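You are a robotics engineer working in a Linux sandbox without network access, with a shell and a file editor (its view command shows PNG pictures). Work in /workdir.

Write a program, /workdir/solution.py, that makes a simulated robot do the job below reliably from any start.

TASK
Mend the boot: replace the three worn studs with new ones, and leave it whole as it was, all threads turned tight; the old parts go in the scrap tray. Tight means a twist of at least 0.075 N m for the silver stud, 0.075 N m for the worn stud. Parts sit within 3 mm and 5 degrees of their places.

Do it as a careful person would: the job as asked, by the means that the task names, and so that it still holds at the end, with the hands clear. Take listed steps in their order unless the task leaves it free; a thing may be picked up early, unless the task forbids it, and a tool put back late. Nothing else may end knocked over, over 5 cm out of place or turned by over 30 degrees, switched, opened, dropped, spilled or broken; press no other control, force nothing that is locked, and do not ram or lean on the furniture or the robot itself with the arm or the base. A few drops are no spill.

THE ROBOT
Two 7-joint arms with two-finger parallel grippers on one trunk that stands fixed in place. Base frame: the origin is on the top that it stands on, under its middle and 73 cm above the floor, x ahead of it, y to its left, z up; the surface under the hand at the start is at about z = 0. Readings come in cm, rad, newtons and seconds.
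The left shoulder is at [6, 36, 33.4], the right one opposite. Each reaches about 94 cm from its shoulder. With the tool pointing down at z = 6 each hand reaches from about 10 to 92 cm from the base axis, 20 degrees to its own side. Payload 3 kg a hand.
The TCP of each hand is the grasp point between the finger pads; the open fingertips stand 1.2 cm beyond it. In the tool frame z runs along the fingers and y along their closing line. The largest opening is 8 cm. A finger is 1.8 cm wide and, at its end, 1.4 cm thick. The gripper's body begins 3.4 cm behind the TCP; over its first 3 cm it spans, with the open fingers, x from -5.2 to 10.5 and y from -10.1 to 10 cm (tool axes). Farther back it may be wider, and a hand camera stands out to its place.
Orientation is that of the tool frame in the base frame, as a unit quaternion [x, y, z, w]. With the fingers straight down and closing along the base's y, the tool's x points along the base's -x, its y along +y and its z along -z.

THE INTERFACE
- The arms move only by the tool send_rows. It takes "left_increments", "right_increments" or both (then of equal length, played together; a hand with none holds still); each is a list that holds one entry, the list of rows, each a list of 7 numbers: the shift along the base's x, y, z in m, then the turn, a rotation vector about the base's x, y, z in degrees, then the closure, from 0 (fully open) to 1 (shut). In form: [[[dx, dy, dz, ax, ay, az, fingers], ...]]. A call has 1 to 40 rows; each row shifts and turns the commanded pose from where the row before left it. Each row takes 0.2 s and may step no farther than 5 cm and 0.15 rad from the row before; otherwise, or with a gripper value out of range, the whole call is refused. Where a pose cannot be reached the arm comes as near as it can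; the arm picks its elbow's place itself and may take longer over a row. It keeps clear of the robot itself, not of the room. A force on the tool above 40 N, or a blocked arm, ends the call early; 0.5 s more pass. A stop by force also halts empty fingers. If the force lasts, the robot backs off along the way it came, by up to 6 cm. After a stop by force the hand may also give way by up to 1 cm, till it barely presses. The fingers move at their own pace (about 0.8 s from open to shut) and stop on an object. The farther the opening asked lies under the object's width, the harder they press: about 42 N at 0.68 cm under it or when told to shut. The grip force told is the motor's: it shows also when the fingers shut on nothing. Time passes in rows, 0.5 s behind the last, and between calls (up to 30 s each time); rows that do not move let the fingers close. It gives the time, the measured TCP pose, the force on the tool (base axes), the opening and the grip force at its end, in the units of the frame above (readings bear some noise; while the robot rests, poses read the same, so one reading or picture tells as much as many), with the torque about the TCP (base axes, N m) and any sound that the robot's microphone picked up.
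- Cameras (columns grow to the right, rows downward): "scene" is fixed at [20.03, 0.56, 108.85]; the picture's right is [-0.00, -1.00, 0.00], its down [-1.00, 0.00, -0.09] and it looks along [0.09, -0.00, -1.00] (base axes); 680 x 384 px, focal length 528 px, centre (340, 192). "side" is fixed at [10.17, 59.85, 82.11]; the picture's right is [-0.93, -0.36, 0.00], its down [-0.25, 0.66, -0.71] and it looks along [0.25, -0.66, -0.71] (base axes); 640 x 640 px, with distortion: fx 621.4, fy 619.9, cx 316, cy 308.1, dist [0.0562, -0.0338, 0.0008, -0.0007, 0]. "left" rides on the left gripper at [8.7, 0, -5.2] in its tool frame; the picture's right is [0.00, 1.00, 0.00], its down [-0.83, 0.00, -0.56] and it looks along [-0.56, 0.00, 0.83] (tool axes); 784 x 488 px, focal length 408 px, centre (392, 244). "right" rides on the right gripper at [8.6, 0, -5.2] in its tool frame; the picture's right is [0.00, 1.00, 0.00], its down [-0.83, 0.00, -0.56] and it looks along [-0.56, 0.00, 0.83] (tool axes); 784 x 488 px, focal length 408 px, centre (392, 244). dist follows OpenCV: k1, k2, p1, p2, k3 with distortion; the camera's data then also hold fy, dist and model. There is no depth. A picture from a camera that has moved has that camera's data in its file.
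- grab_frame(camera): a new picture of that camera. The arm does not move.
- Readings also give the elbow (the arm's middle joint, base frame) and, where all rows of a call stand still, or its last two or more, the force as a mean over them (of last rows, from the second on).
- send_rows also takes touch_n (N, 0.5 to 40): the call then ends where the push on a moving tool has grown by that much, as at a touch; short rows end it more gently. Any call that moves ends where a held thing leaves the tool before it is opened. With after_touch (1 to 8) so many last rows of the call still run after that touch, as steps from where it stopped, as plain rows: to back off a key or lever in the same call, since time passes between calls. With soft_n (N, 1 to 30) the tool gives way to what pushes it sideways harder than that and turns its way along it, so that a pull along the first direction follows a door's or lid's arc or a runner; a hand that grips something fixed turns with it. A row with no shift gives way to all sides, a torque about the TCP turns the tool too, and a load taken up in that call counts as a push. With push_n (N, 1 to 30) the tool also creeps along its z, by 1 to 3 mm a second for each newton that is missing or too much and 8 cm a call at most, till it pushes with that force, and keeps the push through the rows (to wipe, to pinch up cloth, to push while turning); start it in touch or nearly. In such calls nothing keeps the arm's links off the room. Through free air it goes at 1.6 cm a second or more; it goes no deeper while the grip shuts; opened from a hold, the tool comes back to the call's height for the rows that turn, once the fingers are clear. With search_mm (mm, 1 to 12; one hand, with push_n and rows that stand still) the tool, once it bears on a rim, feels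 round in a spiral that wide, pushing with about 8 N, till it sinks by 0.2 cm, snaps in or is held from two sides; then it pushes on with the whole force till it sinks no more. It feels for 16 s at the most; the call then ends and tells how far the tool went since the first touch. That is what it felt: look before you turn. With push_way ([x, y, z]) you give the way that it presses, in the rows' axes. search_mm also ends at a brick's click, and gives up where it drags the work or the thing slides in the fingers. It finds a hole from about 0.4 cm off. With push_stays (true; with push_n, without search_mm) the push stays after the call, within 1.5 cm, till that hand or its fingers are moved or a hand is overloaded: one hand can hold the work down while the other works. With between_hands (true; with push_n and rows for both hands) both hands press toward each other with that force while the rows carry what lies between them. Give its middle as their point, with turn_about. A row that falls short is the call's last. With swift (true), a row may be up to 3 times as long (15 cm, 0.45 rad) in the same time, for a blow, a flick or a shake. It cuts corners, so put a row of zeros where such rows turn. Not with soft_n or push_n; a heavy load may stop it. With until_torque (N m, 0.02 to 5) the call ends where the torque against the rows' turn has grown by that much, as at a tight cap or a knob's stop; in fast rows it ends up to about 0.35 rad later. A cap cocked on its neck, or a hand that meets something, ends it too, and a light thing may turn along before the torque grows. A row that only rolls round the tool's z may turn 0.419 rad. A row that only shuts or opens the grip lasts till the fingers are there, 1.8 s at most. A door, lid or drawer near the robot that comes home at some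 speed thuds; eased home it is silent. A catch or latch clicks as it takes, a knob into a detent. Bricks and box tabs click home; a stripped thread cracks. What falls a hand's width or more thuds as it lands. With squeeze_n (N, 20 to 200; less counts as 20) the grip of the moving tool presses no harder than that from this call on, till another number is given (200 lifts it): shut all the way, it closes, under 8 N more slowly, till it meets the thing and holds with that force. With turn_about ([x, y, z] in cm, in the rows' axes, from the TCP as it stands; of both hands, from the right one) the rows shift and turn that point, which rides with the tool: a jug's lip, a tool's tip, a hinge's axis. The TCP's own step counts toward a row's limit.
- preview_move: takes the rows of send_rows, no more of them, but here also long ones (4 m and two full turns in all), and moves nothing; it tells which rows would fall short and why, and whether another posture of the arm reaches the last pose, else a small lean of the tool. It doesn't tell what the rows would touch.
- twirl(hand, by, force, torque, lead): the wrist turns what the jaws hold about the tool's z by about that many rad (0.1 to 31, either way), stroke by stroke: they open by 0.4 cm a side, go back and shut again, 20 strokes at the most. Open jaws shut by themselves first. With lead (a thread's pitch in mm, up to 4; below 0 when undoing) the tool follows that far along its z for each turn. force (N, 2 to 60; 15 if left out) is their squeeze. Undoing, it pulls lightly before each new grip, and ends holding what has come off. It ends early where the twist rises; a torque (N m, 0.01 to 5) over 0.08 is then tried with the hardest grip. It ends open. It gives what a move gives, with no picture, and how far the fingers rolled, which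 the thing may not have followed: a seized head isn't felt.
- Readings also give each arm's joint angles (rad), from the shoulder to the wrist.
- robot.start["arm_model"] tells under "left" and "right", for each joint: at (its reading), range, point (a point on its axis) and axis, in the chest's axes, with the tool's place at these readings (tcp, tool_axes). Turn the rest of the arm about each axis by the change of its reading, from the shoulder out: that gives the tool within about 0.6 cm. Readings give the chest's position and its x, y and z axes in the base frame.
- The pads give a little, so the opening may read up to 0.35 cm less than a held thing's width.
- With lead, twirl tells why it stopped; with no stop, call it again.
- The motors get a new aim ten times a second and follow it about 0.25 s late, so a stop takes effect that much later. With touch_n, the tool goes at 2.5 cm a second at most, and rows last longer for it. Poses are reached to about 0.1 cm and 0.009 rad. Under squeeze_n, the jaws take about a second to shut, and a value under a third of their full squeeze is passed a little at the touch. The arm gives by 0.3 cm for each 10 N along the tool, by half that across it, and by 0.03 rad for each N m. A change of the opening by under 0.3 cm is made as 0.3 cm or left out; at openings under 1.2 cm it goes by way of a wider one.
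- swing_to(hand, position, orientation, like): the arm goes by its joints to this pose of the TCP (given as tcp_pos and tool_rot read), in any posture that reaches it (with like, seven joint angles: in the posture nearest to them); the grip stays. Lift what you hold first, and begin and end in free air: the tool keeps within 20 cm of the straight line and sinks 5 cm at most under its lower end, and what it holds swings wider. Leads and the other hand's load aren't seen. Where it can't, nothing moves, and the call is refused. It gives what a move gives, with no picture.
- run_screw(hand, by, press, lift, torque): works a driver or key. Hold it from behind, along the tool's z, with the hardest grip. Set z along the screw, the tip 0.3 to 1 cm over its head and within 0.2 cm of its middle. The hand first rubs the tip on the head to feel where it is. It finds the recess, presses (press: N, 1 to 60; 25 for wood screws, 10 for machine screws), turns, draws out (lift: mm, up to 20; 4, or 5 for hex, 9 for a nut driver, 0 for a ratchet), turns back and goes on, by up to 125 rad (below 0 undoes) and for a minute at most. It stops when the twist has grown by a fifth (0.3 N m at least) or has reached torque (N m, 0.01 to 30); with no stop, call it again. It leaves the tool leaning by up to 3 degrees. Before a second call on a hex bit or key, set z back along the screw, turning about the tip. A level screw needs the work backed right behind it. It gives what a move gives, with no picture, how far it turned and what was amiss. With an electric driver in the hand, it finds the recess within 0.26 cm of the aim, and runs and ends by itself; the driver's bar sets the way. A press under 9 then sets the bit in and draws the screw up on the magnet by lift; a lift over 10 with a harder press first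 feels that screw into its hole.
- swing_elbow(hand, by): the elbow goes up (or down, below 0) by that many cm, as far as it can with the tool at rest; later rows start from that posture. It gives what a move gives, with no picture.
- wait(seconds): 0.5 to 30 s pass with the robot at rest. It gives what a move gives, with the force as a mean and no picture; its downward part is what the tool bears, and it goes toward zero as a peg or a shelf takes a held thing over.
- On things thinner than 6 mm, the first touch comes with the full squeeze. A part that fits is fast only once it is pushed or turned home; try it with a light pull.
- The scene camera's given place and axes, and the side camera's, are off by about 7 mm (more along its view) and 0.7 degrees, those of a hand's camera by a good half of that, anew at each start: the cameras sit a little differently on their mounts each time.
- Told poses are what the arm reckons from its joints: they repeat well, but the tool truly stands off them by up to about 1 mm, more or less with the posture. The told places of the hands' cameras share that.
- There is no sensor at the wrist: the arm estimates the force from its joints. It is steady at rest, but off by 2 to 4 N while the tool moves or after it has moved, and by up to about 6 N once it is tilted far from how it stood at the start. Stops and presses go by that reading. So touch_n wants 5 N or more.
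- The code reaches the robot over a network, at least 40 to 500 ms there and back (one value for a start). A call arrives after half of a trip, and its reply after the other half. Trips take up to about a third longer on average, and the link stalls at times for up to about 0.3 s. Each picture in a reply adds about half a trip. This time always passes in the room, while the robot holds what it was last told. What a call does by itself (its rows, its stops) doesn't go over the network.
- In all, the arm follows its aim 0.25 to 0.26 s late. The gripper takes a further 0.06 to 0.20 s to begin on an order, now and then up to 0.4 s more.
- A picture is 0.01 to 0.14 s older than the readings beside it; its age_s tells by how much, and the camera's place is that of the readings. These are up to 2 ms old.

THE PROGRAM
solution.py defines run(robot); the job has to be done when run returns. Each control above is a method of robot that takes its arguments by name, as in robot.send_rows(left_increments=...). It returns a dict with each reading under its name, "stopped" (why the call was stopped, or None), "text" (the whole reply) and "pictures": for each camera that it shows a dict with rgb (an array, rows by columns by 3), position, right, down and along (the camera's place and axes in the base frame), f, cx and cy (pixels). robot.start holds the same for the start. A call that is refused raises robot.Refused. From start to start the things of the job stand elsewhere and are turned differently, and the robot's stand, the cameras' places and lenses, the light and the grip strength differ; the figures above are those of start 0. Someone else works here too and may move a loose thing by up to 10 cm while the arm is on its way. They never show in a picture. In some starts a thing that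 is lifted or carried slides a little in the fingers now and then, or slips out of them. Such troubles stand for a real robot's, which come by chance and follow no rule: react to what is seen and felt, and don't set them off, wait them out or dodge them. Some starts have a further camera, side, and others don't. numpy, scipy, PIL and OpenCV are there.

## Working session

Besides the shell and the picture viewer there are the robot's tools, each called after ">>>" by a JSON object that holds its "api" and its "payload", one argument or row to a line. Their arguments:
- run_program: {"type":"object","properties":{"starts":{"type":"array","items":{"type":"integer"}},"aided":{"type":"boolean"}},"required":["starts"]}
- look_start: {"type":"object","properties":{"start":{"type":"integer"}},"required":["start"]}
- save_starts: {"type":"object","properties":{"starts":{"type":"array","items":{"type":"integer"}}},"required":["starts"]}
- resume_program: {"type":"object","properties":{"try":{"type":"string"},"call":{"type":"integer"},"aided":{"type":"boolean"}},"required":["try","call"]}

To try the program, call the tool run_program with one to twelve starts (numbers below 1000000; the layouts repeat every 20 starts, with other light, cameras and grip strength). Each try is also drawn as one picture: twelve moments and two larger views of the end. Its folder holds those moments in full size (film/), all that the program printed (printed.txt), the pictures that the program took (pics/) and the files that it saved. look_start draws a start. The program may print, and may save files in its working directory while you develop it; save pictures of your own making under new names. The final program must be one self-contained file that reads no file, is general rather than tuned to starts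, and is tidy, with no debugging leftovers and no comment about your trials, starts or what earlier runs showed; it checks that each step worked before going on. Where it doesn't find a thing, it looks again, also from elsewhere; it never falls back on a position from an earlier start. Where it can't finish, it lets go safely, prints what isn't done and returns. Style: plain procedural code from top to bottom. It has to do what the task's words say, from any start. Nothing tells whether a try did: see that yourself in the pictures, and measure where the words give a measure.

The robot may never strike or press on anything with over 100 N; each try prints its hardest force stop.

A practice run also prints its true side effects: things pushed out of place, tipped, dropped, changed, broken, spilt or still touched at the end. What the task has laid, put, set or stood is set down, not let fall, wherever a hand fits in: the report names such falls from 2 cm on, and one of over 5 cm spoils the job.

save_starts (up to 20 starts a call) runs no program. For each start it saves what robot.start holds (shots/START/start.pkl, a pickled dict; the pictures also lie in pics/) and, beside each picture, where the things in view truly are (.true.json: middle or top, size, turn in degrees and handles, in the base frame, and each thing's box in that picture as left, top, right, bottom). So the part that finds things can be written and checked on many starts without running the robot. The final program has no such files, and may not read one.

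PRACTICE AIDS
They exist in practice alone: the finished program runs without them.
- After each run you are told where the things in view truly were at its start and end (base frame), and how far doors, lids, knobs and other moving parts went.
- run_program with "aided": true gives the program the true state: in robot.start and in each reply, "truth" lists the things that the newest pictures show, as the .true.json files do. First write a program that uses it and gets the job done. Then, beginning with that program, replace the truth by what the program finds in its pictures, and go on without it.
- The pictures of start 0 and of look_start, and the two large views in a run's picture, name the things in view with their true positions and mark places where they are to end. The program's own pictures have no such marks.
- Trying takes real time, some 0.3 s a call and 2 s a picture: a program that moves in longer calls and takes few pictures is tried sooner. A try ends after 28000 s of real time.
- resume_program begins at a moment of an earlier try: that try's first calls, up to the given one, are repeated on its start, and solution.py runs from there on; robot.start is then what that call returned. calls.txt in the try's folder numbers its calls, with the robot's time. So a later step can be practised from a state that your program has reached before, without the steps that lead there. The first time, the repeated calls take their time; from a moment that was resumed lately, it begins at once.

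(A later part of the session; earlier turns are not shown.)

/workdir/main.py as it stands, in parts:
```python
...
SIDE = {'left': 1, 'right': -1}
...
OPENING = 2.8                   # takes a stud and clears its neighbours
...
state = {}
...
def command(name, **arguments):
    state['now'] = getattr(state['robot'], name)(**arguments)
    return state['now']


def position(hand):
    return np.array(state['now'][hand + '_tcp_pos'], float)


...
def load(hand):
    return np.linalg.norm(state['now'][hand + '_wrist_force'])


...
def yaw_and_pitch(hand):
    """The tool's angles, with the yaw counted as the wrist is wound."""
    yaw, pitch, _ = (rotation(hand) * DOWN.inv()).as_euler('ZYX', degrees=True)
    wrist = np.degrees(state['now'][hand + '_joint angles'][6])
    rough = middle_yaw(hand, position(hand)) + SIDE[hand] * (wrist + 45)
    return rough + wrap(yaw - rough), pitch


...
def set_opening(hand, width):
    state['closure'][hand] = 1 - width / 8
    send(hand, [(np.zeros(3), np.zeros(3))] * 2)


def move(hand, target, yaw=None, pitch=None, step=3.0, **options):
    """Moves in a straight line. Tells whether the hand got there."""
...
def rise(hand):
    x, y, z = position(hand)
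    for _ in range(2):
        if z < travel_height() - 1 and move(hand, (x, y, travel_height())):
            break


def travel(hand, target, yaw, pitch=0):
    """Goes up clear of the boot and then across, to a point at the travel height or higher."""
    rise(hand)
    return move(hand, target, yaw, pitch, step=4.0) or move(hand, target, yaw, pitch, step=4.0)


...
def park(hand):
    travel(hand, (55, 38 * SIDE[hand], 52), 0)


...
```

```bash
cd /workdir && sed -n 520,1001p main.py
```

```text
# ---------------------------------------------------------------- looking round

def look_around(hand, near):
    """Yields pictures of the table from above, beginning over the point given."""
    for place in [(*near[:2], LOOKOUTS[0][2]), *LOOKOUTS]:
        travel(hand, place, 0, 20)
        picture = snap(hand)
        balance_white(picture)
        yield picture


def measure_sole_height(hand):
    for picture in look_around(hand, LOOKOUTS[0]):
        if not sole_in(picture, LOW):
            continue
        move(hand, position(hand) + [0, -6 * SIDE[hand], 0], 0, 20)
        soles = [sole_in(view, LOW) for view in (picture, snap(hand))]
        if all(soles):
            middle, miss = crossing(soles)
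            if miss < 0.5 and LOW < middle[2] < 28:
                state['sole_z'], state['boot'] = middle[2], middle
                return
    raise GiveUp('the boot was not found')


def survey_boot(hand):
    """Finds the sole anew and gives what is on it."""
    for picture in look_around(hand, state['boot']):
        sole = sole_in(picture, state['sole_z'])
        if sole and 130 < sole['area'] < 320:
            state['sole'], state['boot'] = cv2.convexHull(sole['outline']), sole['at']
            things = things_on_sole(picture, sole)
            if len(things) > STUD_COUNT and state['seats']:
                things = [min(things, key=lambda thing: np.linalg.norm(thing['at'] - seat['at']))
                          for seat in state['seats']]
            if len(things) >= STUD_COUNT:
                state['seats'] = things
                return things
    raise GiveUp('the studs and sockets of the boot were not all found')


def note(name, patch):
    state[name], state['outlines'][name] = patch['at'], cv2.convexHull(patch['outline'])


def search(hand, name, finder):
    """Finds the tray or the rack from high above."""
    for picture in look_around(hand, state.get(name, state['boot'])):
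        found = finder(picture)
        if found:
            return note(name, found)
    raise GiveUp(f'the {name} was not found')


def look_down_on(hand, name, finder):
    """Brings the hand over the tray or the rack and gives a picture with the find in it."""
    for _ in range(3):
        yaw, _ = roomy_pose(hand, state[name])
        travel(hand, [*state[name][:2], travel_height()] + 3 * orientation(yaw).as_matrix()[:, 0], yaw)
        picture = snap(hand)
        found = finder(picture)
        if found:
            note(name, found)
            return picture, found
        search(hand, name, finder)
    raise GiveUp(f'the {name} cannot be made out from close by')


def look_for_strays(hand, kind):
    """Yields what may be studs that slipped from the fingers."""
    for picture in look_around(hand, state['boot']):
        yield from strays_in(picture, kind)[:2]


def fit_mount(hand, things, sightings, felt_z=None):
    """Finds the camera mount and the places of the things that best explain the sightings."""
    def errors(values):
        mount, z, places = values[:6], values[6], values[7:].reshape(-1, 2)
        misses = [project(view, [*places[number], z], mount) - pixel for view, number, pixel in sightings]
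        return np.concatenate([*misses, mount[:3] / 0.4, mount[3:] / 0.007, [(z - felt_z) / 0.01 if felt_z else 0]])

    first = np.concatenate([state['mount'][hand], [felt_z or state['sole_z']], *(thing['at'][:2] for thing in things)])
    fit = least_squares(errors, first, loss='soft_l1', x_scale='jac')
    good = np.linalg.norm(fit.fun[:-7].reshape(-1, 2), axis=1) < 3
    if good.sum() < 12 or good.mean() < 0.8:
        return False
    state['mount'][hand], state['sole_z'] = fit.x[:6], fit.x[6]
    for thing, place in zip(things, fit.x[7:].reshape(-1, 2)):
        thing['at'] = np.array([*place, state['sole_z']])
    return True


def calibrate(hand):
    """Learns how the hand's camera sits from views of the sole from all round and a touch on it."""
    set_opening(hand, OPENING)
    for _ in range(3):
        things = survey_boot(hand)
        pivot = min(things, key=lambda thing: np.linalg.norm(thing['at'] - state['boot']))
        middle, sightings = middle_yaw(hand, pivot['at']), []
        for turn, pitch, height in ((0, 25, 8), (-90, 0, 7), (0, 0, 7), (90, 0, 7), (45, 20, 12)):
            travel(hand, pivot['at'] - height * pointing(middle + turn, pitch), middle + turn, pitch)
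            picture = snap(hand)
            for number, thing in enumerate(things):
                seen = in_view(picture, thing['at']) and sight(picture, thing['kind'], thing['at'], 1.3)
                if seen:
                    sightings.append((picture, number, project(picture, seen['at'])))
        if (fit_mount(hand, things, sightings) and look_closely(hand, pivot['kind'], pivot['at'], middle, 0.4)
                and straddle(hand, pivot['at'], middle, 1.0)
                and fit_mount(hand, things, sightings, position(hand)[2] - FINGERTIP)):
            return
    raise GiveUp(f'the {hand} camera could not be calibrated')


def look_closely(hand, kind, guess, yaw, reach=1.0):
    return sight(snap(hand), kind, guess, reach) if move(hand, guess + HOVER * UP, yaw) else None


# ---------------------------------------------------------------- handling studs

def flats_yaw(stud, near):
    """The yaw nearest to the one given that puts the fingers on two flats of the stud."""
    return near + wrap(stud['turn'] - near, 60)


def finger_depth(pitch):
    """How far the fingers reach below the TCP."""
    return FINGERTIP * np.cos(np.radians(pitch)) + 0.9 * abs(np.sin(np.radians(pitch)))


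def straddle(hand, place, yaw, leeway=0.55, pitch=0):
    """Lowers the open fingers round a stud till they touch what it stands on, at about the height expected."""
    level = place + finger_depth(pitch) * UP
    return (move(hand, level + 3 * UP, yaw, pitch) and move(hand, level + (leeway + 0.15) * UP, yaw, pitch, touch_n=10)
            and feel_down(hand, 2 * leeway + 0.4) and abs(position(hand)[2] - level[2]) < leeway)


def grip(hand, widest=1.9):
    """Shuts the fingers. Tells whether they hold something as wide as a stud."""
    set_opening(hand, 0)
    return 1.3 < state['now'][hand + '_width'] < widest


def let_go(hand):
    set_opening(hand, OPENING)
    rise(hand)


def resists(hand, force=8):
    """Pulls on what the fingers hold. Tells whether it stays where it is."""
    return send(hand, [(0.05 * UP, np.zeros(3))] * 16, touch_n=force) and holding(hand)


def unscrew(hand, stud):
    """Takes a worn stud off the boot. Tells whether it came off."""
    set_opening(hand, OPENING)
    middle = middle_yaw(hand, stud['at'])
    travel(hand, [*stud['at'][:2], travel_height()], middle)
    stud = look_closely(hand, 'worn', stud['at'], middle)
    if not stud or not straddle(hand, stud['at'], flats_yaw(stud, middle)):
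        return False
    move(hand, [*stud['at'][:2], position(hand)[2] + TIP_GAP], flats_yaw(stud, middle))
    if grip(hand):
        for _ in range(5):
            reply = command('twirl', hand=hand, by=-17, force=30, lead=-5 * THREAD_PITCH)
            if 'come off' in (reply['stopped'] or '') and not resists(hand):
                return True
    let_go(hand)
    return False


def free_spot(picture, tray, yaw):
    """The place in the tray where the fingers have the most room."""
    others = scrap_in(picture, tray)
    finger = 1.8 * orientation(yaw).as_matrix()[:2, 1]

    def room(spot):
        points = (spot - finger, spot, spot + finger)
        return min([inside(tray['outline'], point) - 0.8 for point in points]
                   + [-inside(other['outline'], point) for other in others for point in points])

    grid = np.arange(-4.5, 4.6, 0.5)
    return np.array([*max((tray['at'][:2] + (x, y) for x in grid for y in grid), key=room), LOW])


def scrap(hand):
    """Sets the stud in the hand down in the tray. Tells whether it got there."""
    for _ in range(4):
        picture, tray = look_down_on(hand, 'tray', tray_in)
        if not holding(hand):
            return False
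        yaw, _ = roomy_pose(hand, tray['at'])
        spot = free_spot(picture, tray, yaw)
        move(hand, [*spot[:2], travel_height()], yaw)
        command('swing_elbow', hand=hand, by=20)
        if (move(hand, spot + 7 * UP, yaw, touch_n=10) and share(snap(hand), 'yellow', spot - 0.8 * UP, 1.6)[0] > 0.8
                and move(hand, spot + 2.5 * UP, yaw, touch_n=10) and feel_down(hand, 3) and holding(hand)):
            set_opening(hand, state['now'][hand + '_width'] + 0.75)
            rise(hand)
            return True
    raise GiveUp('a worn stud could not be set down in the tray')


def finger_room(stud, yaw):
    """How far the open fingers round a stud come down from other studs, from the rack and from the tray."""
    tips = stud['at'] + np.outer([-2.3, 2.3], orientation(yaw).as_matrix()[:, 1])
    others = [place for place in settled_studs() if apart(stud['at'], [place])]
    edges = [outline for outline in state['outlines'].values() if inside(outline, stud['at']) < 0]
    return min([np.linalg.norm(tip - place) - HEX_RADIUS for place in others for tip in tips]
               + [-inside(outline, tip) for outline in edges for tip in tips]) - 0.8


def picking_pose(hand, stud):
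    """The yaw and pitch for taking a loose stud: square to it and straight down where there is room for that."""
    needed = min(0, max(finger_room(stud, yaw) for yaw in range(0, 180, 15)) - 0.3)
    for step, pitches, margin in ((180 if stud['lies'] else 60, [0], 0.7), (15, LEANS, 0.3)):
        yaws = [yaw for yaw in stud['turn'] + np.arange(0, 360, step) if finger_room(stud, yaw) > needed]
        pose = roomy_pose(hand, stud['at'], yaws, pitches, winding=150)
        if pose and hand_room(stud['at'] + UP, *pose) > margin:
            return pose
    return None


def lift(hand, stud, yaw, pitch):
    """Feels for the ground beside a loose stud and takes it by its hexagon. Gives the grasp, or None."""
    axis = (lying if stud['lies'] else upright)(stud['turn'])[:, 2]
    aside = (HEX_HEIGHT / 2 * axis - pointing(yaw, pitch)) * [1, 1, 0]
    raised = stud['at'][2] - stud['ground']
    set_opening(hand, OPENING + 0.5 * stud['lies'])
    if straddle(hand, aside + stud['at'] - raised * UP, yaw, 1.9, pitch):
        touch = position(hand)[2]
        place = on_level(stud['eye'], stud['at'], touch - finger_depth(pitch) + raised)
        move(hand, aside + [*place[:2], touch + TIP_GAP + (0 if stud['lies'] else raised)], yaw, pitch)
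        offset, axis = rotation(hand).inv().apply([place - position(hand), axis])
        slant = np.degrees(np.arctan2(axis[0], -axis[2]))
        if grip(hand, 2.6) and not resists(hand):
            return {'at': offset * [1, 0, 1], 'pitch': slant, 'usable': abs(slant) < 55}
    let_go(hand)
    return None


def pick_up(hand, stud):
    """Takes a loose stud from above, whether it stands or lies. Gives the grasp, or None."""
    set_opening(hand, OPENING)
    pose = picking_pose(hand, stud)
    for _ in range(3):
        if not pose:
            break
        hover, spot = stud['at'] - HOVER * pointing(*pose), np.array([*stud['at'][:2], stud['ground']])
        travel(hand, [*hover[:2], travel_height()], *pose)
        command('swing_elbow', hand=hand, by=20)
        stud = move(hand, hover, *pose, touch_n=10) and sight_loose(snap(hand), stud['kind'], spot, 1.2)
        last, pose = pose, stud and picking_pose(hand, stud)
        if pose and np.abs(np.subtract(pose, last)).max() < 16:
            return lift(hand, stud, *pose)
    return None


def pick_up_one(hand, studs):
    """Tries the studs in turn till the hand has taken one. Gives the grasp, or None."""
    return next(filter(None, (pick_up(hand, stud) for stud in studs)), None)


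def lay_down(hand, grasp):
    """Lays the stud in the hand on a bare part of the sole, its cone toward the robot. Gives the spot and the yaw."""
    outline = state['sole'][:, 0]
    across = np.linalg.svd(outline - outline.mean(0))[2][1]
    facing = wrap(np.degrees(np.arctan2(across[1], across[0])), 180)
    seats = np.array([seat['at'] for seat in state['seats']])
    spot = max(((a + b) / 2 for a in seats for b in seats),
               key=lambda spot: np.linalg.norm(seats - spot, axis=1).min() + inside(state['sole'], spot))
    middle = middle_yaw(hand, spot)
    yaw = middle + wrap(facing + 180 * (grasp['pitch'] < 0) - middle)
    travel(hand, [*spot[:2], travel_height()], yaw)
    move(hand, spot + 3.5 * UP, yaw, touch_n=10)
    feel_down(hand, 2.6)
    set_opening(hand, OPENING + 0.5)
    rise(hand)
    return spot, facing


def regrasp(hand, grasp):
    """Lays the new stud in the hand down and takes it anew, till it is held fit to be screwed in."""
    for _ in range(4):
        if grasp['usable'] or not holding(hand):
            break
        spot, facing = lay_down(hand, grasp)
        travel(hand, spot - 8 * pointing(facing, 30), facing, 30)
        stud = sight_loose(snap(hand), 'new', spot, 1.5)
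        if not stud:
            break
        end_on = (stud['lies'] and abs(wrap(stud['turn'] - 180 - facing)) < 25
                  and hand_room(stud['at'] - 1.4 * pointing(facing, END_ON), facing, END_ON) > 0)
        pose = (facing, END_ON) if end_on else picking_pose(hand, stud)
        grasp = pose and lift(hand, stud, *pose) or grasp
    return grasp


def set_on_socket(hand, socket, grasp, yaw, pitch):
    """Lowers the held stud till its tip rests on the socket. Gives the way from the TCP to the tip, or None."""
    eye, offset = orientation(yaw, pitch).apply([grasp['eye'], grasp['at']])
    for _ in range(2):
        move(hand, socket + (SHANK + 0.7) * UP - offset, yaw, pitch, touch_n=10)
        if not feel_down(hand, 1.7):
            return None
        offset = on_level(eye, offset, socket[2] + SHANK - position(hand)[2])
        if np.linalg.norm((position(hand) + offset - socket)[:2]) < 0.15:
            break
    return offset - SHANK * UP


def thread_takes(hand, tip):
    """Turns the stud a little under a light push, and tries it with a light pull."""
    send(hand, [(np.zeros(3), -6 * UP)] * 5, push_n=5, push_way=[0, 0, -1], turn_about=tip.tolist())
    send(hand, [(0.05 * UP, np.zeros(3))] * 3)
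    return resists(hand, 5)


def start_thread(hand, socket, grasp):
    """Sets the stud in the hand on a socket and turns it till the thread takes. Gives its place, or None."""
    pitch = grasp['pitch']
    yaw, _ = roomy_pose(hand, socket['at'] + 2 * UP, pitches=[pitch])
    travel(hand, socket['at'] + 4 * UP - 3.5 * pointing(yaw, pitch), yaw, pitch)
    for attempt in range(4):
        if not (holding(hand) and move(hand, socket['at'] - HOVER * pointing(yaw, pitch), yaw, pitch)):
            return None
        picture = snap(hand)
        socket = sight(picture, 'socket', socket['at'], 1.0)
        if not socket:
            return None
        grasp.update(sight_held(hand, picture, grasp))
        if abs(grasp['pitch'] - pitch) > (4 if attempt else 9):
            pitch = grasp['pitch']
        tip = set_on_socket(hand, socket['at'], grasp, yaw, pitch)
        if tip is not None and holding(hand) and thread_takes(hand, tip):
            set_opening(hand, OPENING)
            return socket['at'] + (SHANK - 0.05) * UP
        move(hand, position(hand) + 2 * UP)
    return None


def measure_stud(hand, guess):
    """Finds a silver stud on the boot, and its height, from two sides."""
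    middle = middle_yaw(hand, guess)
    side = 1 if yaw_and_pitch(hand)[0] > middle else -1
    move(hand, [*position(hand)[:2], max(position(hand)[2], guess[2] + HOVER)])
    views = [look_closely(hand, 'new', guess, middle + turn * side) for turn in (70, -70)]
    if not all(views):
        return None
    place, miss = crossing(views)
    return dict(views[1], at=place) if miss < 0.15 else None


def tighten(hand, place):
    """Screws a stud home, and notes its place once it is seated and stands the torque without turning."""
    for _ in range(7):
        stud = measure_stud(hand, place)
        if not stud:
            return
        place = stud['at']
        gap = max(place[2] - state['sole_z'], 0)
        level = np.array([*place[:2], state['sole_z'] + gap + FINGERTIP + TIP_GAP + 0.05])
        yaw = flats_yaw(stud, middle_yaw(hand, place))
        if not (move(hand, level + 2.5 * UP, yaw) and move(hand, level, yaw, touch_n=10) and grip(hand)):
            let_go(hand)
            continue
        turn = min(17, 2 * np.pi * gap / THREAD_PITCH + 6)
        reply = command('twirl', hand=hand, by=turn, force=25, torque=TORQUE, lead=10 * THREAD_PITCH)
        set_opening(hand, OPENING)
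        if 'torque' in (reply['stopped'] or '') and gap < 0.12 and abs(reply['fingers rolled']) < 0.3:
            state['tight'].append(place)
            return


# ---------------------------------------------------------------- the job

def of_kind(things, kind):
    """The things of one kind, from the left to the right."""
    return sorted((thing for thing in things if thing['kind'] == kind), key=lambda thing: -thing['at'][1])


def scrap_count(hand):
    """How many studs lie in the tray; those that touch show as one larger patch."""
    return sum(max(1, round(patch['area'] / 1.9)) for patch in scrap_in(*look_down_on(hand, 'tray', tray_in)))


def scrap_stray(hand):
    """Finds a worn stud that slipped from the fingers and sets it in the tray."""
    search(hand, 'rack', rack_in)
    for _ in range(3):
        if not pick_up_one(hand, look_for_strays(hand, 'worn')) or scrap(hand):
            return


def remove_worn_studs(hand):
    search(hand, 'tray', tray_in)
    for _ in range(4 * STUDS_TO_REPLACE):
        worn = of_kind(survey_boot(hand), 'worn')
        if not worn:
            return
        if unscrew(hand, worn[0]):
            worn[0]['kind'] = 'socket'
            if not scrap(hand):
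                scrap_stray(hand)
    raise GiveUp('one of them does not come off')


def check_scrap(hand):
    if scrap_count(hand) < STUDS_TO_REPLACE:
        scrap_stray(hand)
        if scrap_count(hand) < STUDS_TO_REPLACE:
            raise GiveUp('one of them is lost')


def take_new_stud(hand):
    """Picks up a new stud from the rack, or else wherever it lies. Gives the grasp."""
    state['racked'] = studs_in_rack(*look_down_on(hand, 'rack', rack_in))
    grasp = pick_up_one(hand, sorted(state['racked'], key=lambda stud: stud['at'][0]))
    if not grasp:
        state['racked'] = []
        grasp = pick_up_one(hand, look_for_strays(hand, 'new'))
    if not grasp:
        raise GiveUp('no new stud could be picked up')
    return grasp


def fit_new_studs(hand):
    search(hand, 'rack', rack_in)
    grasp = None
    for _ in range(4 * STUDS_TO_REPLACE):
        if grasp and not holding(hand):
            grasp = pick_up_one(hand, look_for_strays(hand, 'new'))
        sockets = of_kind(survey_boot(hand), 'socket')
        if not sockets:
            return
        grasp = regrasp(hand, grasp or take_new_stud(hand))
        place = start_thread(hand, sockets[0], grasp) if holding(hand) and grasp['usable'] else None
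        if place is None:
            grasp['usable'] = False
        else:
            sockets[0]['kind'], grasp = 'new', None
            tighten(hand, place)
    raise GiveUp('a thread does not take')


def check_studs(hand):
    """Tries each stud that is not yet known to be tight."""
    for _ in range(4):
        untried = [stud for stud in of_kind(survey_boot(hand), 'new') if apart(stud['at'], state['tight'])]
        if not untried:
            return
        set_opening(hand, OPENING)
        for stud in untried:
            travel(hand, [*stud['at'][:2], travel_height()], middle_yaw(hand, stud['at']))
            tighten(hand, stud['at'])
    raise GiveUp('not every stud is seated and tight')


def withdraw(hand):
    """Puts down whatever the hand still carries and takes it clear of the work."""
    if holding(hand) and not resists(hand):
        lay_down(hand, {'pitch': 0})
    let_go(hand)
    park(hand)


def run(robot):
    state.update(robot=robot, now=robot.start, sole_z=28.0, seats=[], racked=[], tight=[], outlines={},
                 closure={hand: 0.0 for hand in SIDE}, mount={hand: np.zeros(6) for hand in SIDE},
                 gain={hand: np.ones(3) for hand in SIDE})
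    park('left')
    for hand, work, check, lack in (
            ('right', remove_worn_studs, check_scrap, 'not all worn studs are off the boot and in the tray'),
            ('left', fit_new_studs, check_studs, 'not all sockets hold a tight new stud')):
        try:
            if 'boot' not in state:
                measure_sole_height(hand)
            calibrate(hand)
            work(hand)
            check(hand)
        except (GiveUp, robot.Refused) as reason:
            print(f'Not done: {lack} ({reason}).')
        withdraw(hand)
```

```bash
cd /workdir && cat mk.sh dev.py lg.sh; echo ------; cat tmp/exp3.py; echo ------; cat kin.py; echo -----; cat tmp/t14.py; echo ----; cat tmp/t13.py; ls; ls runs 2>/dev/null | tail -30
```

```text
#!/bin/bash
cat main.py dev.py "$@" > solution.py


# ================================================================ development logging
import time as _time, traceback as _tb, sys as _sys
np.set_printoptions(suppress=True, precision=2, linewidth=200)
_last = {'truth': None}


def _fmt(v):
        return '{' + ' '.join(f'{k}={_fmt(x)}' for k, x in v.items() if k in ('kind', 'at', 'turn', 'score', 'area', 'tilt', 'axis', 'size', 'pitch', 'lies', 'usable')) + '}'
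    if isinstance(v, (list, tuple)):
        return '[' + ' '.join(_fmt(x) for x in v) + ']'
    if isinstance(v, (float, np.floating)):
        return f'{v:.2f}'
    if callable(v):
        return v.__name__
    return str(v)


_logf = open('log.txt', 'w', buffering=1)
def _log(*a):
    print(f"{state['now']['clock']:7.1f} #{_last.get('n', 0)}", *a, file=_logf)


class _Robot:
    def __init__(self, r):
        self._r = r; self.start = r.start; self.Refused = r.Refused
    def __getattr__(self, name):
        def f(**k):
            _last['n'] = _last.get('n', 0) + 1
            r = getattr(self._r, name)(**k)
            if name == 'grab_frame':
                _log('PIC', k['camera'])
            else:
                h = k.get('hand') or ('left' if 'left_increments' in k else 'right')
                o = {a: b for a, b in k.items() if 'incr' not in a and a != 'hand' and b is not None}
                snd = [l for l in r['text'].split('\n') if any(w in l for w in ('sound', 'heard', 'thud', 'crack', 'click', 'reach'))]
                n = len(k[h + '_increments'][0]) if name == 'send_rows' else ''
                print(f"{r['clock']:7.1f} #{_last['n']}", '   .', name[:5], h[0], n, _fmt(list(o.items())) if o else '', r[h + '_tcp_pos'], 'F', r[h + '_wrist_force'], 'w', r[h + '_width'], 'q', np.round(r[h + '_joint angles'], 1), r.get('fingers rolled', ''), (r['stopped'] or '')[:90], snd or '', file=_logf)
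            if r.get('truth'):
                t = [(x['name'][:6], x.get('centre', x.get('top')), x.get('tilt'), x.get('yaw')) for x in r['truth'] if 'leaflet' not in x['name']]
                new = [x for x in t if not any(x[0] == y[0] and np.linalg.norm(np.subtract(x[1], y[1])) < 0.15 for y in (_last['truth'] or []))]
                if new:
                    _log('      TRUTH', new)
                _last['truth'] = t
            return r
        return f


def _trace(name):
    f = globals()[name]
    def g(*a, **k):
        args = [x for x in a if not (isinstance(x, dict) and 'rgb' in x)]
        if name in _BIG:
            _log('>>', name, _fmt(args))
        r = f(*a, **k)
        if name == 'sight_loose' and a[-1] < 1:
            return r
        _log('<<' if name in _BIG else '  =', name, '' if name in _BIG else _fmt(args), '->', _fmt(r))
        if name == 'calibrate':
            _log('mount', state['mount'][a[0]][:3], np.degrees(state['mount'][a[0]][3:]), 'sole', state['sole_z'])
        return r
    g.__name__ = name
    globals()[name] = g


_BIG = ('unscrew', 'scrap', 'take_from_rack', 'check_studs', 'grab', 'lay_down', 'take_lying', 'pick_up_stray', 'start_thread', 'tighten', 'calibrate', 'measure_sole_height', 'pick_up', 'lift', 'regrasp', 'scrap_stray', 'take_new_stud', 'check_scrap', 'withdraw')
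for _n in _BIG + ('survey_boot', 'look_closely', 'sight_held', 'measure_stud', 'tray_in', 'rack_in', 'studs_in_rack', 'free_spot', 'straddle', 'crossing', 'strays_in', 'scrap_in', 'set_on_socket', 'thread_takes', 'picking_pose', 'sight_loose'):
    if _n in globals():
        _trace(_n)
_run = run


def run(robot):
    try:
        globals().get('dev_run', _run)(_Robot(robot))
    except Exception:
        _tb.print_exc(file=_logf); print('EXC', _tb.format_exc()[-300:])
    print('end', state['now']['clock'], 'cpu', round(_time.process_time()))
#!/bin/bash
sed -E 's/ q \[[^]]*\]//; s/the force on the tool changed.*/TOUCH/; s/kind=//g; s/ +/ /g' runs/$1/log.txt
------


# one stud only, with emulated slips
_rng = [None]
_armed = {'left': 0, 'right': 0}
_send, _lift, _unscrew = send, lift, unscrew
_budget = {'left': 1, 'right': 1}
_left = {}


def _arm(hand):
    if _budget[hand] > 0:
        _budget[hand] -= 1
        _left[hand] = _rng[0].uniform(1, 20) if hand == 'left' and _rng[0].uniform() < 0.7 else _rng[0].uniform(20, 40) if hand == 'left' else _rng[0].uniform(0.5, 22)
        _log('ARMED', hand, _left[hand])


def lift(hand, *a):
    r = _lift(hand, *a)
    if r:
        _arm(hand)
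    return r


def unscrew(hand, *a):
    r = _unscrew(hand, *a)
    if r:
        _arm(hand)
    return r


def send(hand, steps, **options):
    if hand in _left and holding(hand):
        lengths = np.cumsum([np.linalg.norm(s[0]) for s in steps])
        if lengths[-1] > _left[hand]:
            k = int(np.searchsorted(lengths, _left[hand])); part = 1 - (lengths[k] - _left.pop(hand)) / np.linalg.norm(steps[k][0])
            _send(hand, steps[:k] + [(steps[k][0] * part, np.array(steps[k][1]) * part)], **options)
            set_opening(hand, 2.1); command('wait', seconds=2); set_opening(hand, 0)
            _log('SLIP', hand, position(hand))
            return True
        _left[hand] -= lengths[-1]
    return _send(hand, steps, **options)


def remove_worn_studs(hand):
    search(hand, 'tray', tray_in)
    worn = of_kind(survey_boot(hand), 'worn')
    worn = worn[_rng[0].integers(3)]
    if unscrew(hand, worn):
        worn['kind'] = 'socket'
        if not scrap(hand):
            scrap_stray(hand)


STUDS_TO_REPLACE = 1


def check_studs(hand):
    pass


def dev_run(robot):
    global STUDS_TO_REPLACE
    _rng[0] = np.random.default_rng(int(robot.start['pictures']['left']['rgb'].sum() % 100000))
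    _run(robot)
------
import pickle, numpy as np
from scipy.spatial.transform import Rotation as Rot
from scipy.optimize import least_squares
np.set_printoptions(suppress=True,precision=3,linewidth=200)
d0=pickle.load(open('/workdir/shots/0/start.pkl','rb'))
def fk(h,q,model=d0['arm_model']):
    m=model[h]; R=np.eye(3); t=np.zeros(3); pts=[]
    for a,p,ax,qq in zip(m['at'],m['point'],m['axis'],q):
        pts.append(R@np.array(p)+t+[0,0,33.4])
        Rj=Rot.from_rotvec(np.array(ax)/np.linalg.norm(ax)*(qq-a)).as_matrix()
        t=t+R@(np.array(p)-Rj@np.array(p)); R=R@Rj
    return R@np.array(m['tcp'])+t+[0,0,33.4], R@np.array(m['tool_axes']).T, np.array(pts)
def ik(h,p,R,q0):
    rg=np.array(d0['arm_model'][h]['range'])
    def f(q):
        a,B,_=fk(h,q); return np.r_[a-p,20*Rot.from_matrix(B@R.T).as_rotvec(),0.01*(q-q0)]
    s=least_squares(f,np.clip(q0,rg[:,0]+1e-3,rg[:,1]-1e-3),bounds=(rg[:,0],rg[:,1]))
    return s.x,np.linalg.norm(s.fun[:6])
-----
import sys; sys.path.insert(0,'/workdir'); sys.path.insert(0,'/workdir/tmp')
import main as M, numpy as np, cv2, pk,re,tl
from vis0 import loadpic
from main import *
np.set_printoptions(suppress=True,precision=1,linewidth=220)
ims=[]
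for run,first,ns in (('014_start102',36,(63,65,68,76,78,87,89,94,176)),('014_start104',37,(65,67,151,155,158,160,162,167))):
    P={n:dict(loadpic(f),hand='right') for n,h,t,y,p,f in tl.poses(run) if h=='r'}
    state.update(mount={'right':np.zeros(6)},gain={'right':np.ones(3)},sole_z=16.7,racked=[],outlines={})
    p=P[first]; balance_white(p); sole=sole_in(p,16.7); state['sole']=cv2.convexHull(sole['outline']); state['seats']=things_on_sole(p,sole)
    of_kind(state['seats'],'worn')[0]['kind']='socket'; note('tray',tray_in(p)); note('rack',rack_in(p))
    for n in ns:
        p=P[n]; S=strays_in(p,'worn')
        print(run,n,[(s['at'],round(float(s['score']),2),picking_pose('right',s)) for s in S])
        if n in (76,87,94,155,160,167):
            im=p['rgb'][:340,150:650,::-1].copy()
            for x,y in odd_spots(p,'worn'): cv2.circle(im,(int(x)-150,int(y)),12,(0,255,0),1)
            ims.append(im)
pk.sheet(ims,3)
----
import sys; sys.path.insert(0,'/workdir')
import main as M, numpy as np, cv2, pk,re
from main import *
run='013_start40'; idx=pk.setup(M,run)
ns=[int(re.search(r'#(\d+)',l).group(1)) for l in open(f'runs/{run}/log.txt') if '= survey_boot [left' in l]
p=pk.get(run,ns[1]); state['sole_z']=16.7; sole=sole_in(p,16.7); state['sole']=cv2.convexHull(sole['outline'])
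print(state['sole'][:,0].min(0),state['sole'][:,0].max(0))
state['seats']=things_on_sole(p,sole); state['racked']=[]; state['outlines']={'rack':cv2.convexHull(rack_in(p)['outline'])}
def best(hand,pt,lim):
    mid=middle_yaw(hand,pt); st={'at':pt}
    return max([hand_room(pt+UP,y,q) for y in mid+np.arange(-lim,lim+1,10) if finger_room(st,y)>0 for q in LEANS],default=-9)
for y in np.arange(-14,-23.1,-1.5):
    print(f'{y:6.1f}',' | '.join(' '.join(f'{min(best(h,np.array([x,y,2.0]),lim),9):4.1f}' for x in range(25,44,3)) for h,lim in (('left',130),('left',150),('right',130))))
dev.py
kin.py
lg.sh
lib0.py
main.py
mk.sh
pics
pk.py
runs
shots
show.sh
solution.py
start0
tmp
vis0.py
012_start29
012_start32
012_start33
012_start34
012_start35
012_start37
012_start38
012_start39
013_start40
013_start41
013_start43
013_start44
013_start45
013_start47
013_start50
013_start51
013_start52
013_start53
014_start100
014_start101
014_start102
014_start103
014_start104
014_start105
014_start106
014_start107
014_start108
014_start109
014_start110
014_start111
```

View /workdir/start0/pics/000_side.png

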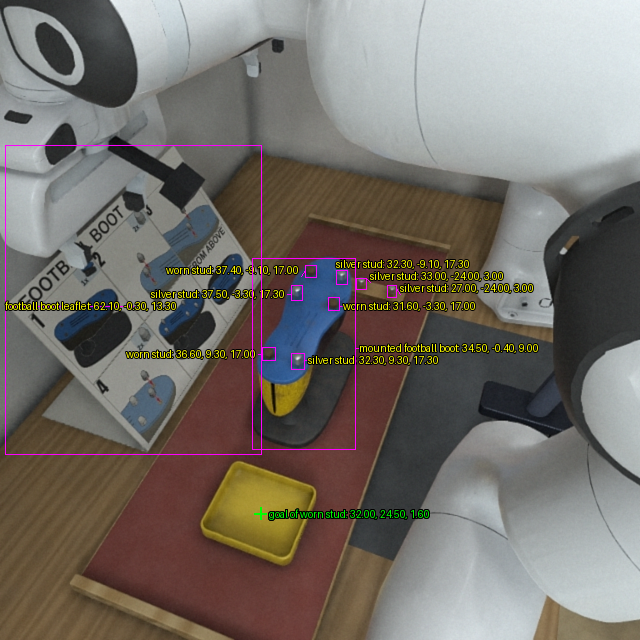

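```bash
cd /workdir && cat pk.py vis0.py tmp/tl.py | head -120; ls runs/014_start102 runs/014_start102/film; python -c "
import pickle,numpy as np
d=pickle.load(open('shots/0/start.pkl','rb'))
for h in ('left','right'): print(h, np.round(d['arm_model'][h]['range'],2).tolist())
"; cat shots/0/pics/*side*.true.json | head -80
```

```text
import glob,re,json,cv2,numpy as np,sys,os
sys.path.insert(0,'/workdir')
from vis0 import loadpic
def index(run):
    log=open(f'/workdir/runs/{run}/log.txt').read().split('\n')
    nums=[int(re.search(r'#(\d+)',l).group(1)) for l in log if ' PIC ' in l]
    files=sorted([f[:-4] for f in glob.glob(f'/workdir/runs/{run}/pics/*.png') if not os.path.basename(f).startswith('000')],key=lambda f:int(os.path.basename(f).split('_')[0]))
    return dict(zip(nums,files[-len(nums):]))
def mounts(run):
    m={'left':np.zeros(6),'right':np.zeros(6)}; h=None
    for l in open(f'/workdir/runs/{run}/log.txt'):
        if '>> calibrate' in l: h='left' if 'left' in l else 'right'
        if ' mount [' in l:
            v=[np.array(x.split(),float) for x in re.findall(r'\[([^]]*)\]',l)]; m[h]=np.r_[v[0],np.radians(v[1])]
    return m
def get(run,n):
    f=index(run)[n]; return dict(loadpic(f),hand=f.split('_')[-1])
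def setup(M,run):
    M.state['mount']=mounts(run); M.state['gain']={h:np.ones(3) for h in M.SIDE}; idx=index(run)
    for h in M.SIDE:
        n=[k for k,f in idx.items() if f.endswith(h)]
        if n: M.balance_white(get(run,n[0]))
    return idx
def draw(M,p,kind,at,axes,half=60,k=3,label=''):
    c=M.project(p,at+0.6*axes[:,2]).round().astype(int); im=cv2.copyMakeBorder(p['rgb'][:,:,::-1],199,199,199,199,0)
    im=cv2.resize(im[c[1]-half+199:c[1]+half+199,c[0]-half+199:c[0]+half+199],None,fx=k,fy=k,interpolation=cv2.INTER_CUBIC)
    for e in M.model_edges(p,kind,at,axes):
        a,b=((e-c+half+.5)*k-.5).round().astype(int); cv2.line(im,tuple(a),tuple(b),(0,255,0),1)
    cv2.putText(im,label,(3,14),0,0.5,(255,255,255),1); return im
def sheet(ims,n,f='/workdir/tmp/a.png'):
    ims=ims+[np.zeros_like(ims[0])]*(-len(ims)%n)
    cv2.imwrite(f,np.vstack([np.hstack(ims[i:i+n]) for i in range(0,len(ims),n)]))
import numpy as np, cv2, json, pickle
from scipy.spatial.transform import Rotation as Rot
from scipy.ndimage import map_coordinates
from scipy.optimize import minimize, least_squares
np.set_printoptions(suppress=True,precision=3,linewidth=200)
def loadpic(path):
    c=json.load(open(path+'.json')); c={k:(np.array(v) if isinstance(v,list) else v) for k,v in c.items()}
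    c['rgb']=cv2.imread(path+'.png')[:,:,::-1].copy(); return c
def camera(pic,m=np.zeros(6)):
    A=np.array([pic['right'],pic['down'],pic['along']]).T
    return pic['position']+A@m[:3], A@Rot.from_rotvec(m[3:]).as_matrix()
def project(pic,X,m=np.zeros(6)):
    c,A=camera(pic,m); v=(np.asarray(X)-c)@A
    return v[...,:2]/v[...,2:]*pic['f']+[pic['cx'],pic['cy']]
def grads(pic):
    if 'g' not in pic:
        L=cv2.GaussianBlur(np.log(pic['rgb'].astype(np.float32)+20),(0,0),1.0)
        pic['g']=(cv2.Sobel(L,cv2.CV_32F,1,0)/8,cv2.Sobel(L,cv2.CV_32F,0,1)/8)
    return pic['g']
def circle(r,z,n=24,a0=0):
    a=a0+np.arange(n)*2*np.pi/n; return np.c_[r*np.cos(a),r*np.sin(a),np.full(n,z)]
def edges(pic,X,R,hexh,prof,m=np.zeros(6),hr=0.924):
    c,_=camera(pic,m)
    lo,hi=circle(hr,0,6)@R.T+X,circle(hr,hexh,6)@R.T+X
    pts=np.vstack([lo,hi]+[circle(r,z)@R.T+X for r,z in prof])
    hull=cv2.convexHull(project(pic,pts,m).astype(np.float32))[:,0].astype(float)
    seg=list(zip(hull,np.roll(hull,1,0)))
    l,h=project(pic,lo,m),project(pic,hi,m)
    front=[(c-(lo[i]+lo[i-1])/2)@((lo[i]+lo[i-1])/2-X)>0 for i in range(6)]
    for i in range(6):
        if front[i]:
            seg.append((h[i],h[i-1]))
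            if front[(i+1)%6]: seg.append((l[i],h[i]))
    P,N,W=[],[],[]
    for a,b in seg:
        L=np.linalg.norm(b-a)
        if L<1e-3: continue
        n=int(np.ceil(L/2)); t=(np.arange(n)+.5)/n
        P.append(a+t[:,None]*(b-a)); N.append(np.tile([(b-a)[1]/L,-(b-a)[0]/L],(n,1))); W.append(np.full(n,L/n))
    return np.vstack(P),np.vstack(N),np.concatenate(W)
def score(pic,P,N,W,g0=0.08):
    gx,gy=grads(pic); mx,my=P[None,:,0].astype(np.float32),P[None,:,1].astype(np.float32)
    a=cv2.remap(gx,mx,my,cv2.INTER_LINEAR)[0]; b=cv2.remap(gy,mx,my,cv2.INTER_LINEAR)[0]
    g=np.linalg.norm(a*N[:,:1]+b*N[:,1:],axis=1)
    return (W*g/(g+g0)).sum()/W.sum()
def overlay(pic,P,k=5,half=55):
    c=P.mean(0).round().astype(int); im=cv2.copyMakeBorder(pic['rgb'][:,:,::-1],99,99,99,99,0)
    im=cv2.resize(im[c[1]-half+99:c[1]+half+99,c[0]-half+99:c[0]+half+99],None,fx=k,fy=k,interpolation=cv2.INTER_CUBIC)
    for p in (P-c+half+.5)*k-.5: cv2.circle(im,tuple(np.round(p).astype(int)),1,(0,255,0),-1)
    return im
import sys,glob,json,os,numpy as np
from scipy.spatial.transform import Rotation as R
cam=np.array([[0,1,0],[-0.83,0,-0.56],[-0.56,0,0.83]]); cam/=np.linalg.norm(cam,axis=1)[:,None]
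def poses(run):
    for f in sorted(glob.glob(f'/workdir/runs/{run}/pics/*.json'),key=lambda f:int(os.path.basename(f).split('_')[0])):
        n=int(os.path.basename(f).split('_')[0])
        if n==0 or 'true' in f: continue
        j=json.load(open(f)); j=j.get('camera',j) if isinstance(j.get('camera'),dict) else j
        r=R.from_matrix(np.array([j['right'],j['down'],j['along']]).T@cam)
        tcp=np.array(j['position'])-r.apply([8.65,0,-5.2]); y,p,_=(r*R.from_quat([0,1,0,0]).inv()).as_euler('ZYX',degrees=True)
        yield n,f[-10:-5].strip('_')[0],tcp,y,p,f[:-5]
if __name__=='__main__':
    lo,hi=map(int,sys.argv[2:4])
    print(' | '.join(f"{n}{h} {t[0]:.0f},{t[1]:.0f},{t[2]:.0f} y{y:.0f} p{p:.0f}" for n,h,t,y,p,f in poses(sys.argv[1]) if lo<=n<=hi))
runs/014_start102:
calls.txt
film
film.png
pics
printed.txt
solution.py

runs/014_start102/film:
00_0s.png
01_28s.png
02_46s.png
03_193s.png
04_249s.png
05_362s.png
06_485s.png
07_706s.png
08_886s.png
09_1157s.png
10_1404s.png
11_1710s.png
left [[-2.86, 2.86], [-1.73, 1.73], [-2.86, 2.86], [0.1, 3.04], [-2.86, 2.86], [-0.58, 3.12], [-3.65, 2.08]]
right [[-2.86, 2.86], [-1.73, 1.73], [-2.86, 2.86], [0.1, 3.04], [-2.86, 2.86], [-0.58, 3.12], [-3.65, 2.08]]
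{"time_s": 0.0, "things": [{"name": "silver stud", "centre": [32.3, 9.3, 17.3], "size": [1.6, 1.8, 2.4], "yaw": -90.0, "tilt": 0, "foot_top_z": [16.1, 18.5], "box": [291, 353, 304, 369]}, {"name": "silver stud", "centre": [27.0, -24.0, 3.0], "size": [1.6, 1.8, 2.4], "yaw": -90.0, "tilt": 0, "foot_top_z": [1.8, 4.2], "box": [387, 285, 396, 297]}, {"name": "silver stud", "centre": [33.0, -24.0, 3.0], "size": [1.6, 1.8, 2.4], "yaw": -90.0, "tilt": 0, "foot_top_z": [1.8, 4.2], "box": [356, 278, 366, 289]}, {"name": "silver stud", "centre": [37.5, -3.3, 17.3], "size": [1.6, 1.8, 2.4], "yaw": -90.0, "tilt": 0, "foot_top_z": [16.1, 18.5], "box": [291, 285, 302, 300]}, {"name": "silver stud", "centre": [32.3, -9.1, 17.3], "size": [1.6, 1.8, 2.4], "yaw": -90.0, "tilt": 0, "foot_top_z": [16.1, 18.5], "box": [336, 270, 347, 284]}, {"name": "silver stud", "centre": [39.0, -24.0, 3.0], "size": [1.6, 1.8, 2.4], "yaw": -90.0, "tilt": 0, "foot_top_z": [1.8, 4.2]}, {"name": "worn stud", "centre": [36.6, 9.3, 17.0], "size": [1.6, 1.8, 1.8], "yaw": -90.0, "tilt": 0, "foot_top_z": [16.1, 17.9], "box": [262, 347, 275, 360]}, {"name": "worn stud", "centre": [31.6, -3.3, 17.0], "size": [1.6, 1.8, 1.8], "yaw": -90.0, "tilt": 0, "foot_top_z": [16.1, 17.9], "box": [328, 297, 339, 310]}, {"name": "worn stud", "centre": [37.4, -9.1, 17.0], "size": [1.6, 1.8, 1.8], "yaw": -90.0, "tilt": 0, "foot_top_z": [16.1, 17.9], "box": [305, 265, 316, 277]}, {"name": "scrap tray", "top": [32.0, 24.5, 1.6], "size": [10.4, 12.4], "yaw": -90.0}, {"name": "mounted football boot", "centre": [34.5, -0.4, 9.0], "size": [27.1, 12.4, 15.5], "yaw": -90.0, "tilt": 0, "foot_top_z": [1.2, 16.7], "box": [252, 258, 355, 449]}, {"name": "football boot leaflet", "centre": [62.1, -0.3, 13.3], "size": [42.0, 19.3, 26.5], "yaw": -90.0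, "tilt": 0, "foot_top_z": [0.0, 26.5], "box": [5, 145, 261, 454]}]}
```

```bash
cd /workdir && cat > tmp/exp4.py <<'EOF'


def dev_run(robot):
    state.update(robot=robot, now=robot.start, sole_z=16.7, seats=[], racked=[], tight=[], outlines={},
                 closure={hand: 0.0 for hand in SIDE}, mount={hand: np.zeros(6) for hand in SIDE},
                 gain={hand: np.ones(3) for hand in SIDE})
    def boot():
        r = robot.grab_frame(camera='scene'); r2 = robot.grab_frame(camera='right')
        for t in r['truth'] + r2['truth']:
            if 'mounted' in t['name']:
                return np.array(t['centre']), t['yaw']
    park('left')
    b, _ = boot()
    # profile pictures
    for R in (Rotation.from_matrix(np.array([[1, 0, 0], [0, 0, 1], [0, -1, 0]], float).T[:, [0, 1, 2]]), Rotation.from_matrix(np.array([[0, 1, 0], [0, 0, 1], [1, 0, 0]], float).T), Rotation.from_matrix(np.array([[0, -1, 0], [0, 0, -1], [1, 0, 0]], float).T)):
        try:
            command('swing_to', hand='right', position=[42, 0, 68], orientation=R.as_quat().tolist())
            robot.grab_frame(camera='scene')
            print('profile', state['now']['right_tcp_pos'], state['now']['right_tool_rot'])
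        except robot.Refused as e:
            print('refused', str(e)[:100])
    command('swing_to', hand='right', position=robot.start['right_tcp_pos'], orientation=robot.start['right_tool_rot'], like=robot.start['right_joint angles'])
    set_opening('right', OPENING)
    for yaw, pitch, gap in ((250, -12, 3.0), (250, -12, 2.0), (265, -12, 2.0), (265, -16, 1.5), (265, 0, 2.5)):
        heel = b[1] + 13.5
        ok = travel('right', (34.5, heel + 6, 25), yaw, pitch)
        command('swing_elbow', hand='right', by=20)
        ok2 = move('right', (34.5, heel + 6, 6), yaw, pitch, touch_n=12)
        ok3 = move('right', (34.5, heel + 4.6, 5.5), yaw, pitch, step=0.3)
        ok4 = move('right', (34.5, heel + 4.6, 3.0), yaw, pitch, step=0.3)
        ok5 = move('right', (34.5, heel + gap, 3.0), yaw, pitch, step=0.2)
        p, a, f, q = position('right'), yaw_and_pitch('right'), state['now']['right_wrist_force'], state['now']['right_joint angles']
        if 'side' in robot.start['pictures']: robot.grab_frame(camera='side')
        move('right', (34.5, heel + 4.6, 3.0), yaw, pitch, step=0.5)
        move('right', (34.5, heel + 4.6, 5.5), yaw, pitch, step=0.5)
        move('right', (34.5, heel + 6, 6), yaw, pitch)
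        rise('right')
        travel('right', (35, -10, 40), 0, 20)
        nb, byaw = boot()
        print(yaw, pitch, gap, ok, ok2, ok3, ok4, ok5, p, np.round(a), f, np.round(q, 2), 'moved', nb - b, byaw, 'gap now', round(p[1] - nb[1] - 13.5, 2))
        b = nb
EOF
./mk.sh tmp/exp4.py
```

```text
(no output)
```

>>> {"api": "run_program", "payload": {
  "starts": [0],
  "aided": true
}}

```text
start 0: the program ran to its end; ended at 2 s after 3 calls; force stops 0; side effects: none; picture: runs/015_start0/film.png
truly, at the start (base frame, cm): silver stud middle [32.3, 9.3, 17.3], turned -90.0 degrees; silver stud middle [27.0, -24.0, 3.0], turned -90.0 degrees; silver stud middle [33.0, -24.0, 3.0], turned -90.0 degrees; silver stud middle [37.5, -3.3, 17.3], turned -90.0 degrees; silver stud middle [32.3, -9.1, 17.3], turned -90.0 degrees; silver stud middle [39.0, -24.0, 3.0], turned -90.0 degrees; worn stud middle [36.6, 9.3, 17.0], turned -90.0 degrees; worn stud middle [31.6, -3.3, 17.0], turned -90.0 degrees; worn stud middle [37.4, -9.1, 17.0], turned -90.0 degrees; scrap tray top [32.0, 24.5, 1.6], turned -90.0 degrees; mounted football boot middle [34.5, -0.4, 9.0], turned -90.0 degrees; football boot leaflet middle [62.1, -0.3, 13.3], turned -90.0 degrees
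truly, at the end (base frame, cm): silver stud middle [32.3, 9.3, 17.3], turned -90.0 degrees; silver stud middle [27.0, -24.0, 3.0], turned -90.0 degrees; silver stud middle [33.0, -24.0, 3.0], turned -90.0 degrees; silver stud middle [37.5, -3.3, 17.3], turned -90.0 degrees; silver stud middle [32.3, -9.1, 17.3], turned -90.0 degrees; silver stud middle [39.0, -24.0, 3.0], turned -90.0 degrees; worn stud middle [36.6, 9.3, 17.0], turned -90.0 degrees; worn stud middle [31.6, -3.3, 17.0], turned -90.0 degrees; worn stud middle [37.4, -9.1, 17.0], turned -90.0 degrees; scrap tray top [32.0, 24.5, 1.6], turned -90.0 degrees; football boot leaflet middle [62.1, -0.3, 13.3], turned -90.0 degrees
EXC Traceback (most recent call last):
  File "solution.py", line 1078, in run
    globals().get('dev_run', _run)(_Robot(robot))
    ~~~~~~~~~~~~~~~~~~~~~~~~~~~~~~^^^^^^^^^^^^^^^
  File "solution.py", line 1094, in dev_run
    b, _ = boot()
    ^^^^
TypeError: cannot unpack non-iterable NoneType object

end 1.8 cpu 1
```

```bash
cd /workdir && python - <<'EOF'
s=open('tmp/exp4.py').read()
s=s.replace("    b, _ = boot()\n","    b = np.array([t['centre'] for t in robot.start['truth'] if 'mounted' in t['name']][0])\n")
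s=s.replace("r = robot.grab_frame(camera='scene'); r2 = robot.grab_frame(camera='right')","r2 = robot.grab_frame(camera='right')").replace("r['truth'] + r2['truth']","r2['truth']")
open('tmp/exp4.py','w').write(s)
EOF
./mk.sh tmp/exp4.py
```

```text
(no output)
```

>>> {"api": "run_program", "payload": {
  "starts": [0],
  "aided": true
}}

```text
start 0: the program ran to its end; ended at 229 s after 89 calls; force stops 1, the hardest at 40 N; side effects: none; picture: runs/016_start0/film.png
truly, at the start (base frame, cm): silver stud middle [32.3, 9.3, 17.3], turned -90.0 degrees; silver stud middle [27.0, -24.0, 3.0], turned -90.0 degrees; silver stud middle [33.0, -24.0, 3.0], turned -90.0 degrees; silver stud middle [37.5, -3.3, 17.3], turned -90.0 degrees; silver stud middle [32.3, -9.1, 17.3], turned -90.0 degrees; silver stud middle [39.0, -24.0, 3.0], turned -90.0 degrees; worn stud middle [36.6, 9.3, 17.0], turned -90.0 degrees; worn stud middle [31.6, -3.3, 17.0], turned -90.0 degrees; worn stud middle [37.4, -9.1, 17.0], turned -90.0 degrees; scrap tray top [32.0, 24.5, 1.6], turned -90.0 degrees; mounted football boot middle [34.5, -0.4, 9.0], turned -90.0 degrees; football boot leaflet middle [62.1, -0.3, 13.3], turned -90.0 degrees
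truly, at the end (base frame, cm): silver stud middle [31.3, 4.9, 17.3], turned -86.0 degrees; silver stud middle [27.0, -24.0, 3.0], turned -90.0 degrees; silver stud middle [33.0, -24.0, 3.0], turned -90.0 degrees; silver stud middle [37.3, -7.3, 17.3], turned -86.0 degrees; silver stud middle [32.5, -13.5, 17.3], turned -86.0 degrees; silver stud middle [39.0, -24.0, 3.0], turned -90.0 degrees; worn stud middle [35.6, 5.2, 17.0], turned -86.0 degrees; worn stud middle [31.4, -7.7, 17.0], turned -86.0 degrees; worn stud middle [37.6, -13.1, 17.0], turned -86.0 degrees; scrap tray top [32.0, 25.3, 1.6], turned -90.0 degrees; mounted football boot middle [34.1, -4.7, 9.0], turned -86.0 degrees; red work board middle [35.0, -0.5, 1.2], turned -90.0 degrees; football boot leaflet middle [62.1, -0.3, 13.3], turned -90.0 degrees
refused it found no way there; nothing moved
profile [41.96, -0.02, 67.96] [0.5, 0.501, 0.5, 0.499]
profile [42.01, -0.04, 68.0] [-0.498, 0.5, -0.5, 0.502]
250 -12 3.0 True True True False False [34.3  16.85  2.8 ] [250. -13.] [2.2, 24.3, -2.7] [ 0.84  0.75  0.27  1.79 -0.3   0.88 -3.09] moved [-0.1 -0.2  0. ] -89.0 gap now 3.95
250 -12 2.0 True True True True False [34.4  15.65  3.22] [250. -14.] [-0.3, 24.2, -2.1] [ 0.84  0.72  0.25  1.84 -0.28  0.86 -3.11] moved [ 0.  -1.2  0. ] -89.0 gap now 3.95
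265 -12 2.0 True True True True False [34.31 14.46  3.15] [265. -13.] [-0.4, 24.6, -5.7] [ 0.89  0.68  0.2   1.9  -0.3   0.81 -3.34] moved [-0.1 -1.   0. ] -88.0 gap now 3.76
265 -16 1.5 True True True True False [34.25 13.14  3.24] [265. -17.] [-1.6, 25.3, -4.2] [ 0.92  0.68  0.16  1.89 -0.3   0.88 -3.34] moved [-0.1 -0.8  0. ] -87.0 gap now 3.24
265 0 2.5 True True False True False [34.3  13.47  3.  ] [264.  -3.] [0.6, 0.0, 0.3] [ 0.86  0.61  0.18  2.08 -0.28  0.51 -3.36] moved [-0.1 -1.1  0. ] -86.0 gap now 4.67
end 228.4 cpu 2
```

```bash
cd /workdir && ls runs/016_start0/pics | grep png | tr '\n' ' '; python - <<'EOF'
import cv2,glob,numpy as np
fs=sorted(glob.glob('/workdir/runs/016_start0/pics/*scene.png'))[1:]
ims=[cv2.resize(cv2.imread(f)[0:384,140:540],None,fx=2,fy=2,interpolation=cv2.INTER_CUBIC) for f in fs]
cv2.imwrite('/workdir/tmp/a.png',np.hstack(ims))
fs=sorted(glob.glob('/workdir/runs/016_start0/pics/*side.png'))[1:]
ims=[cv2.imread(f)[100:600,50:550] for f in fs][:3]
cv2.imwrite('/workdir/tmp/b.png',np.hstack(ims))
EOF
```

```text
000_left.png 000_right.png 000_scene.png 000_side.png 005_scene.png 008_scene.png 021_side.png 032_right.png 044_side.png 054_right.png 065_side.png 074_right.png 084_side.png 094_right.png 105_side.png 113_right.png 
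```

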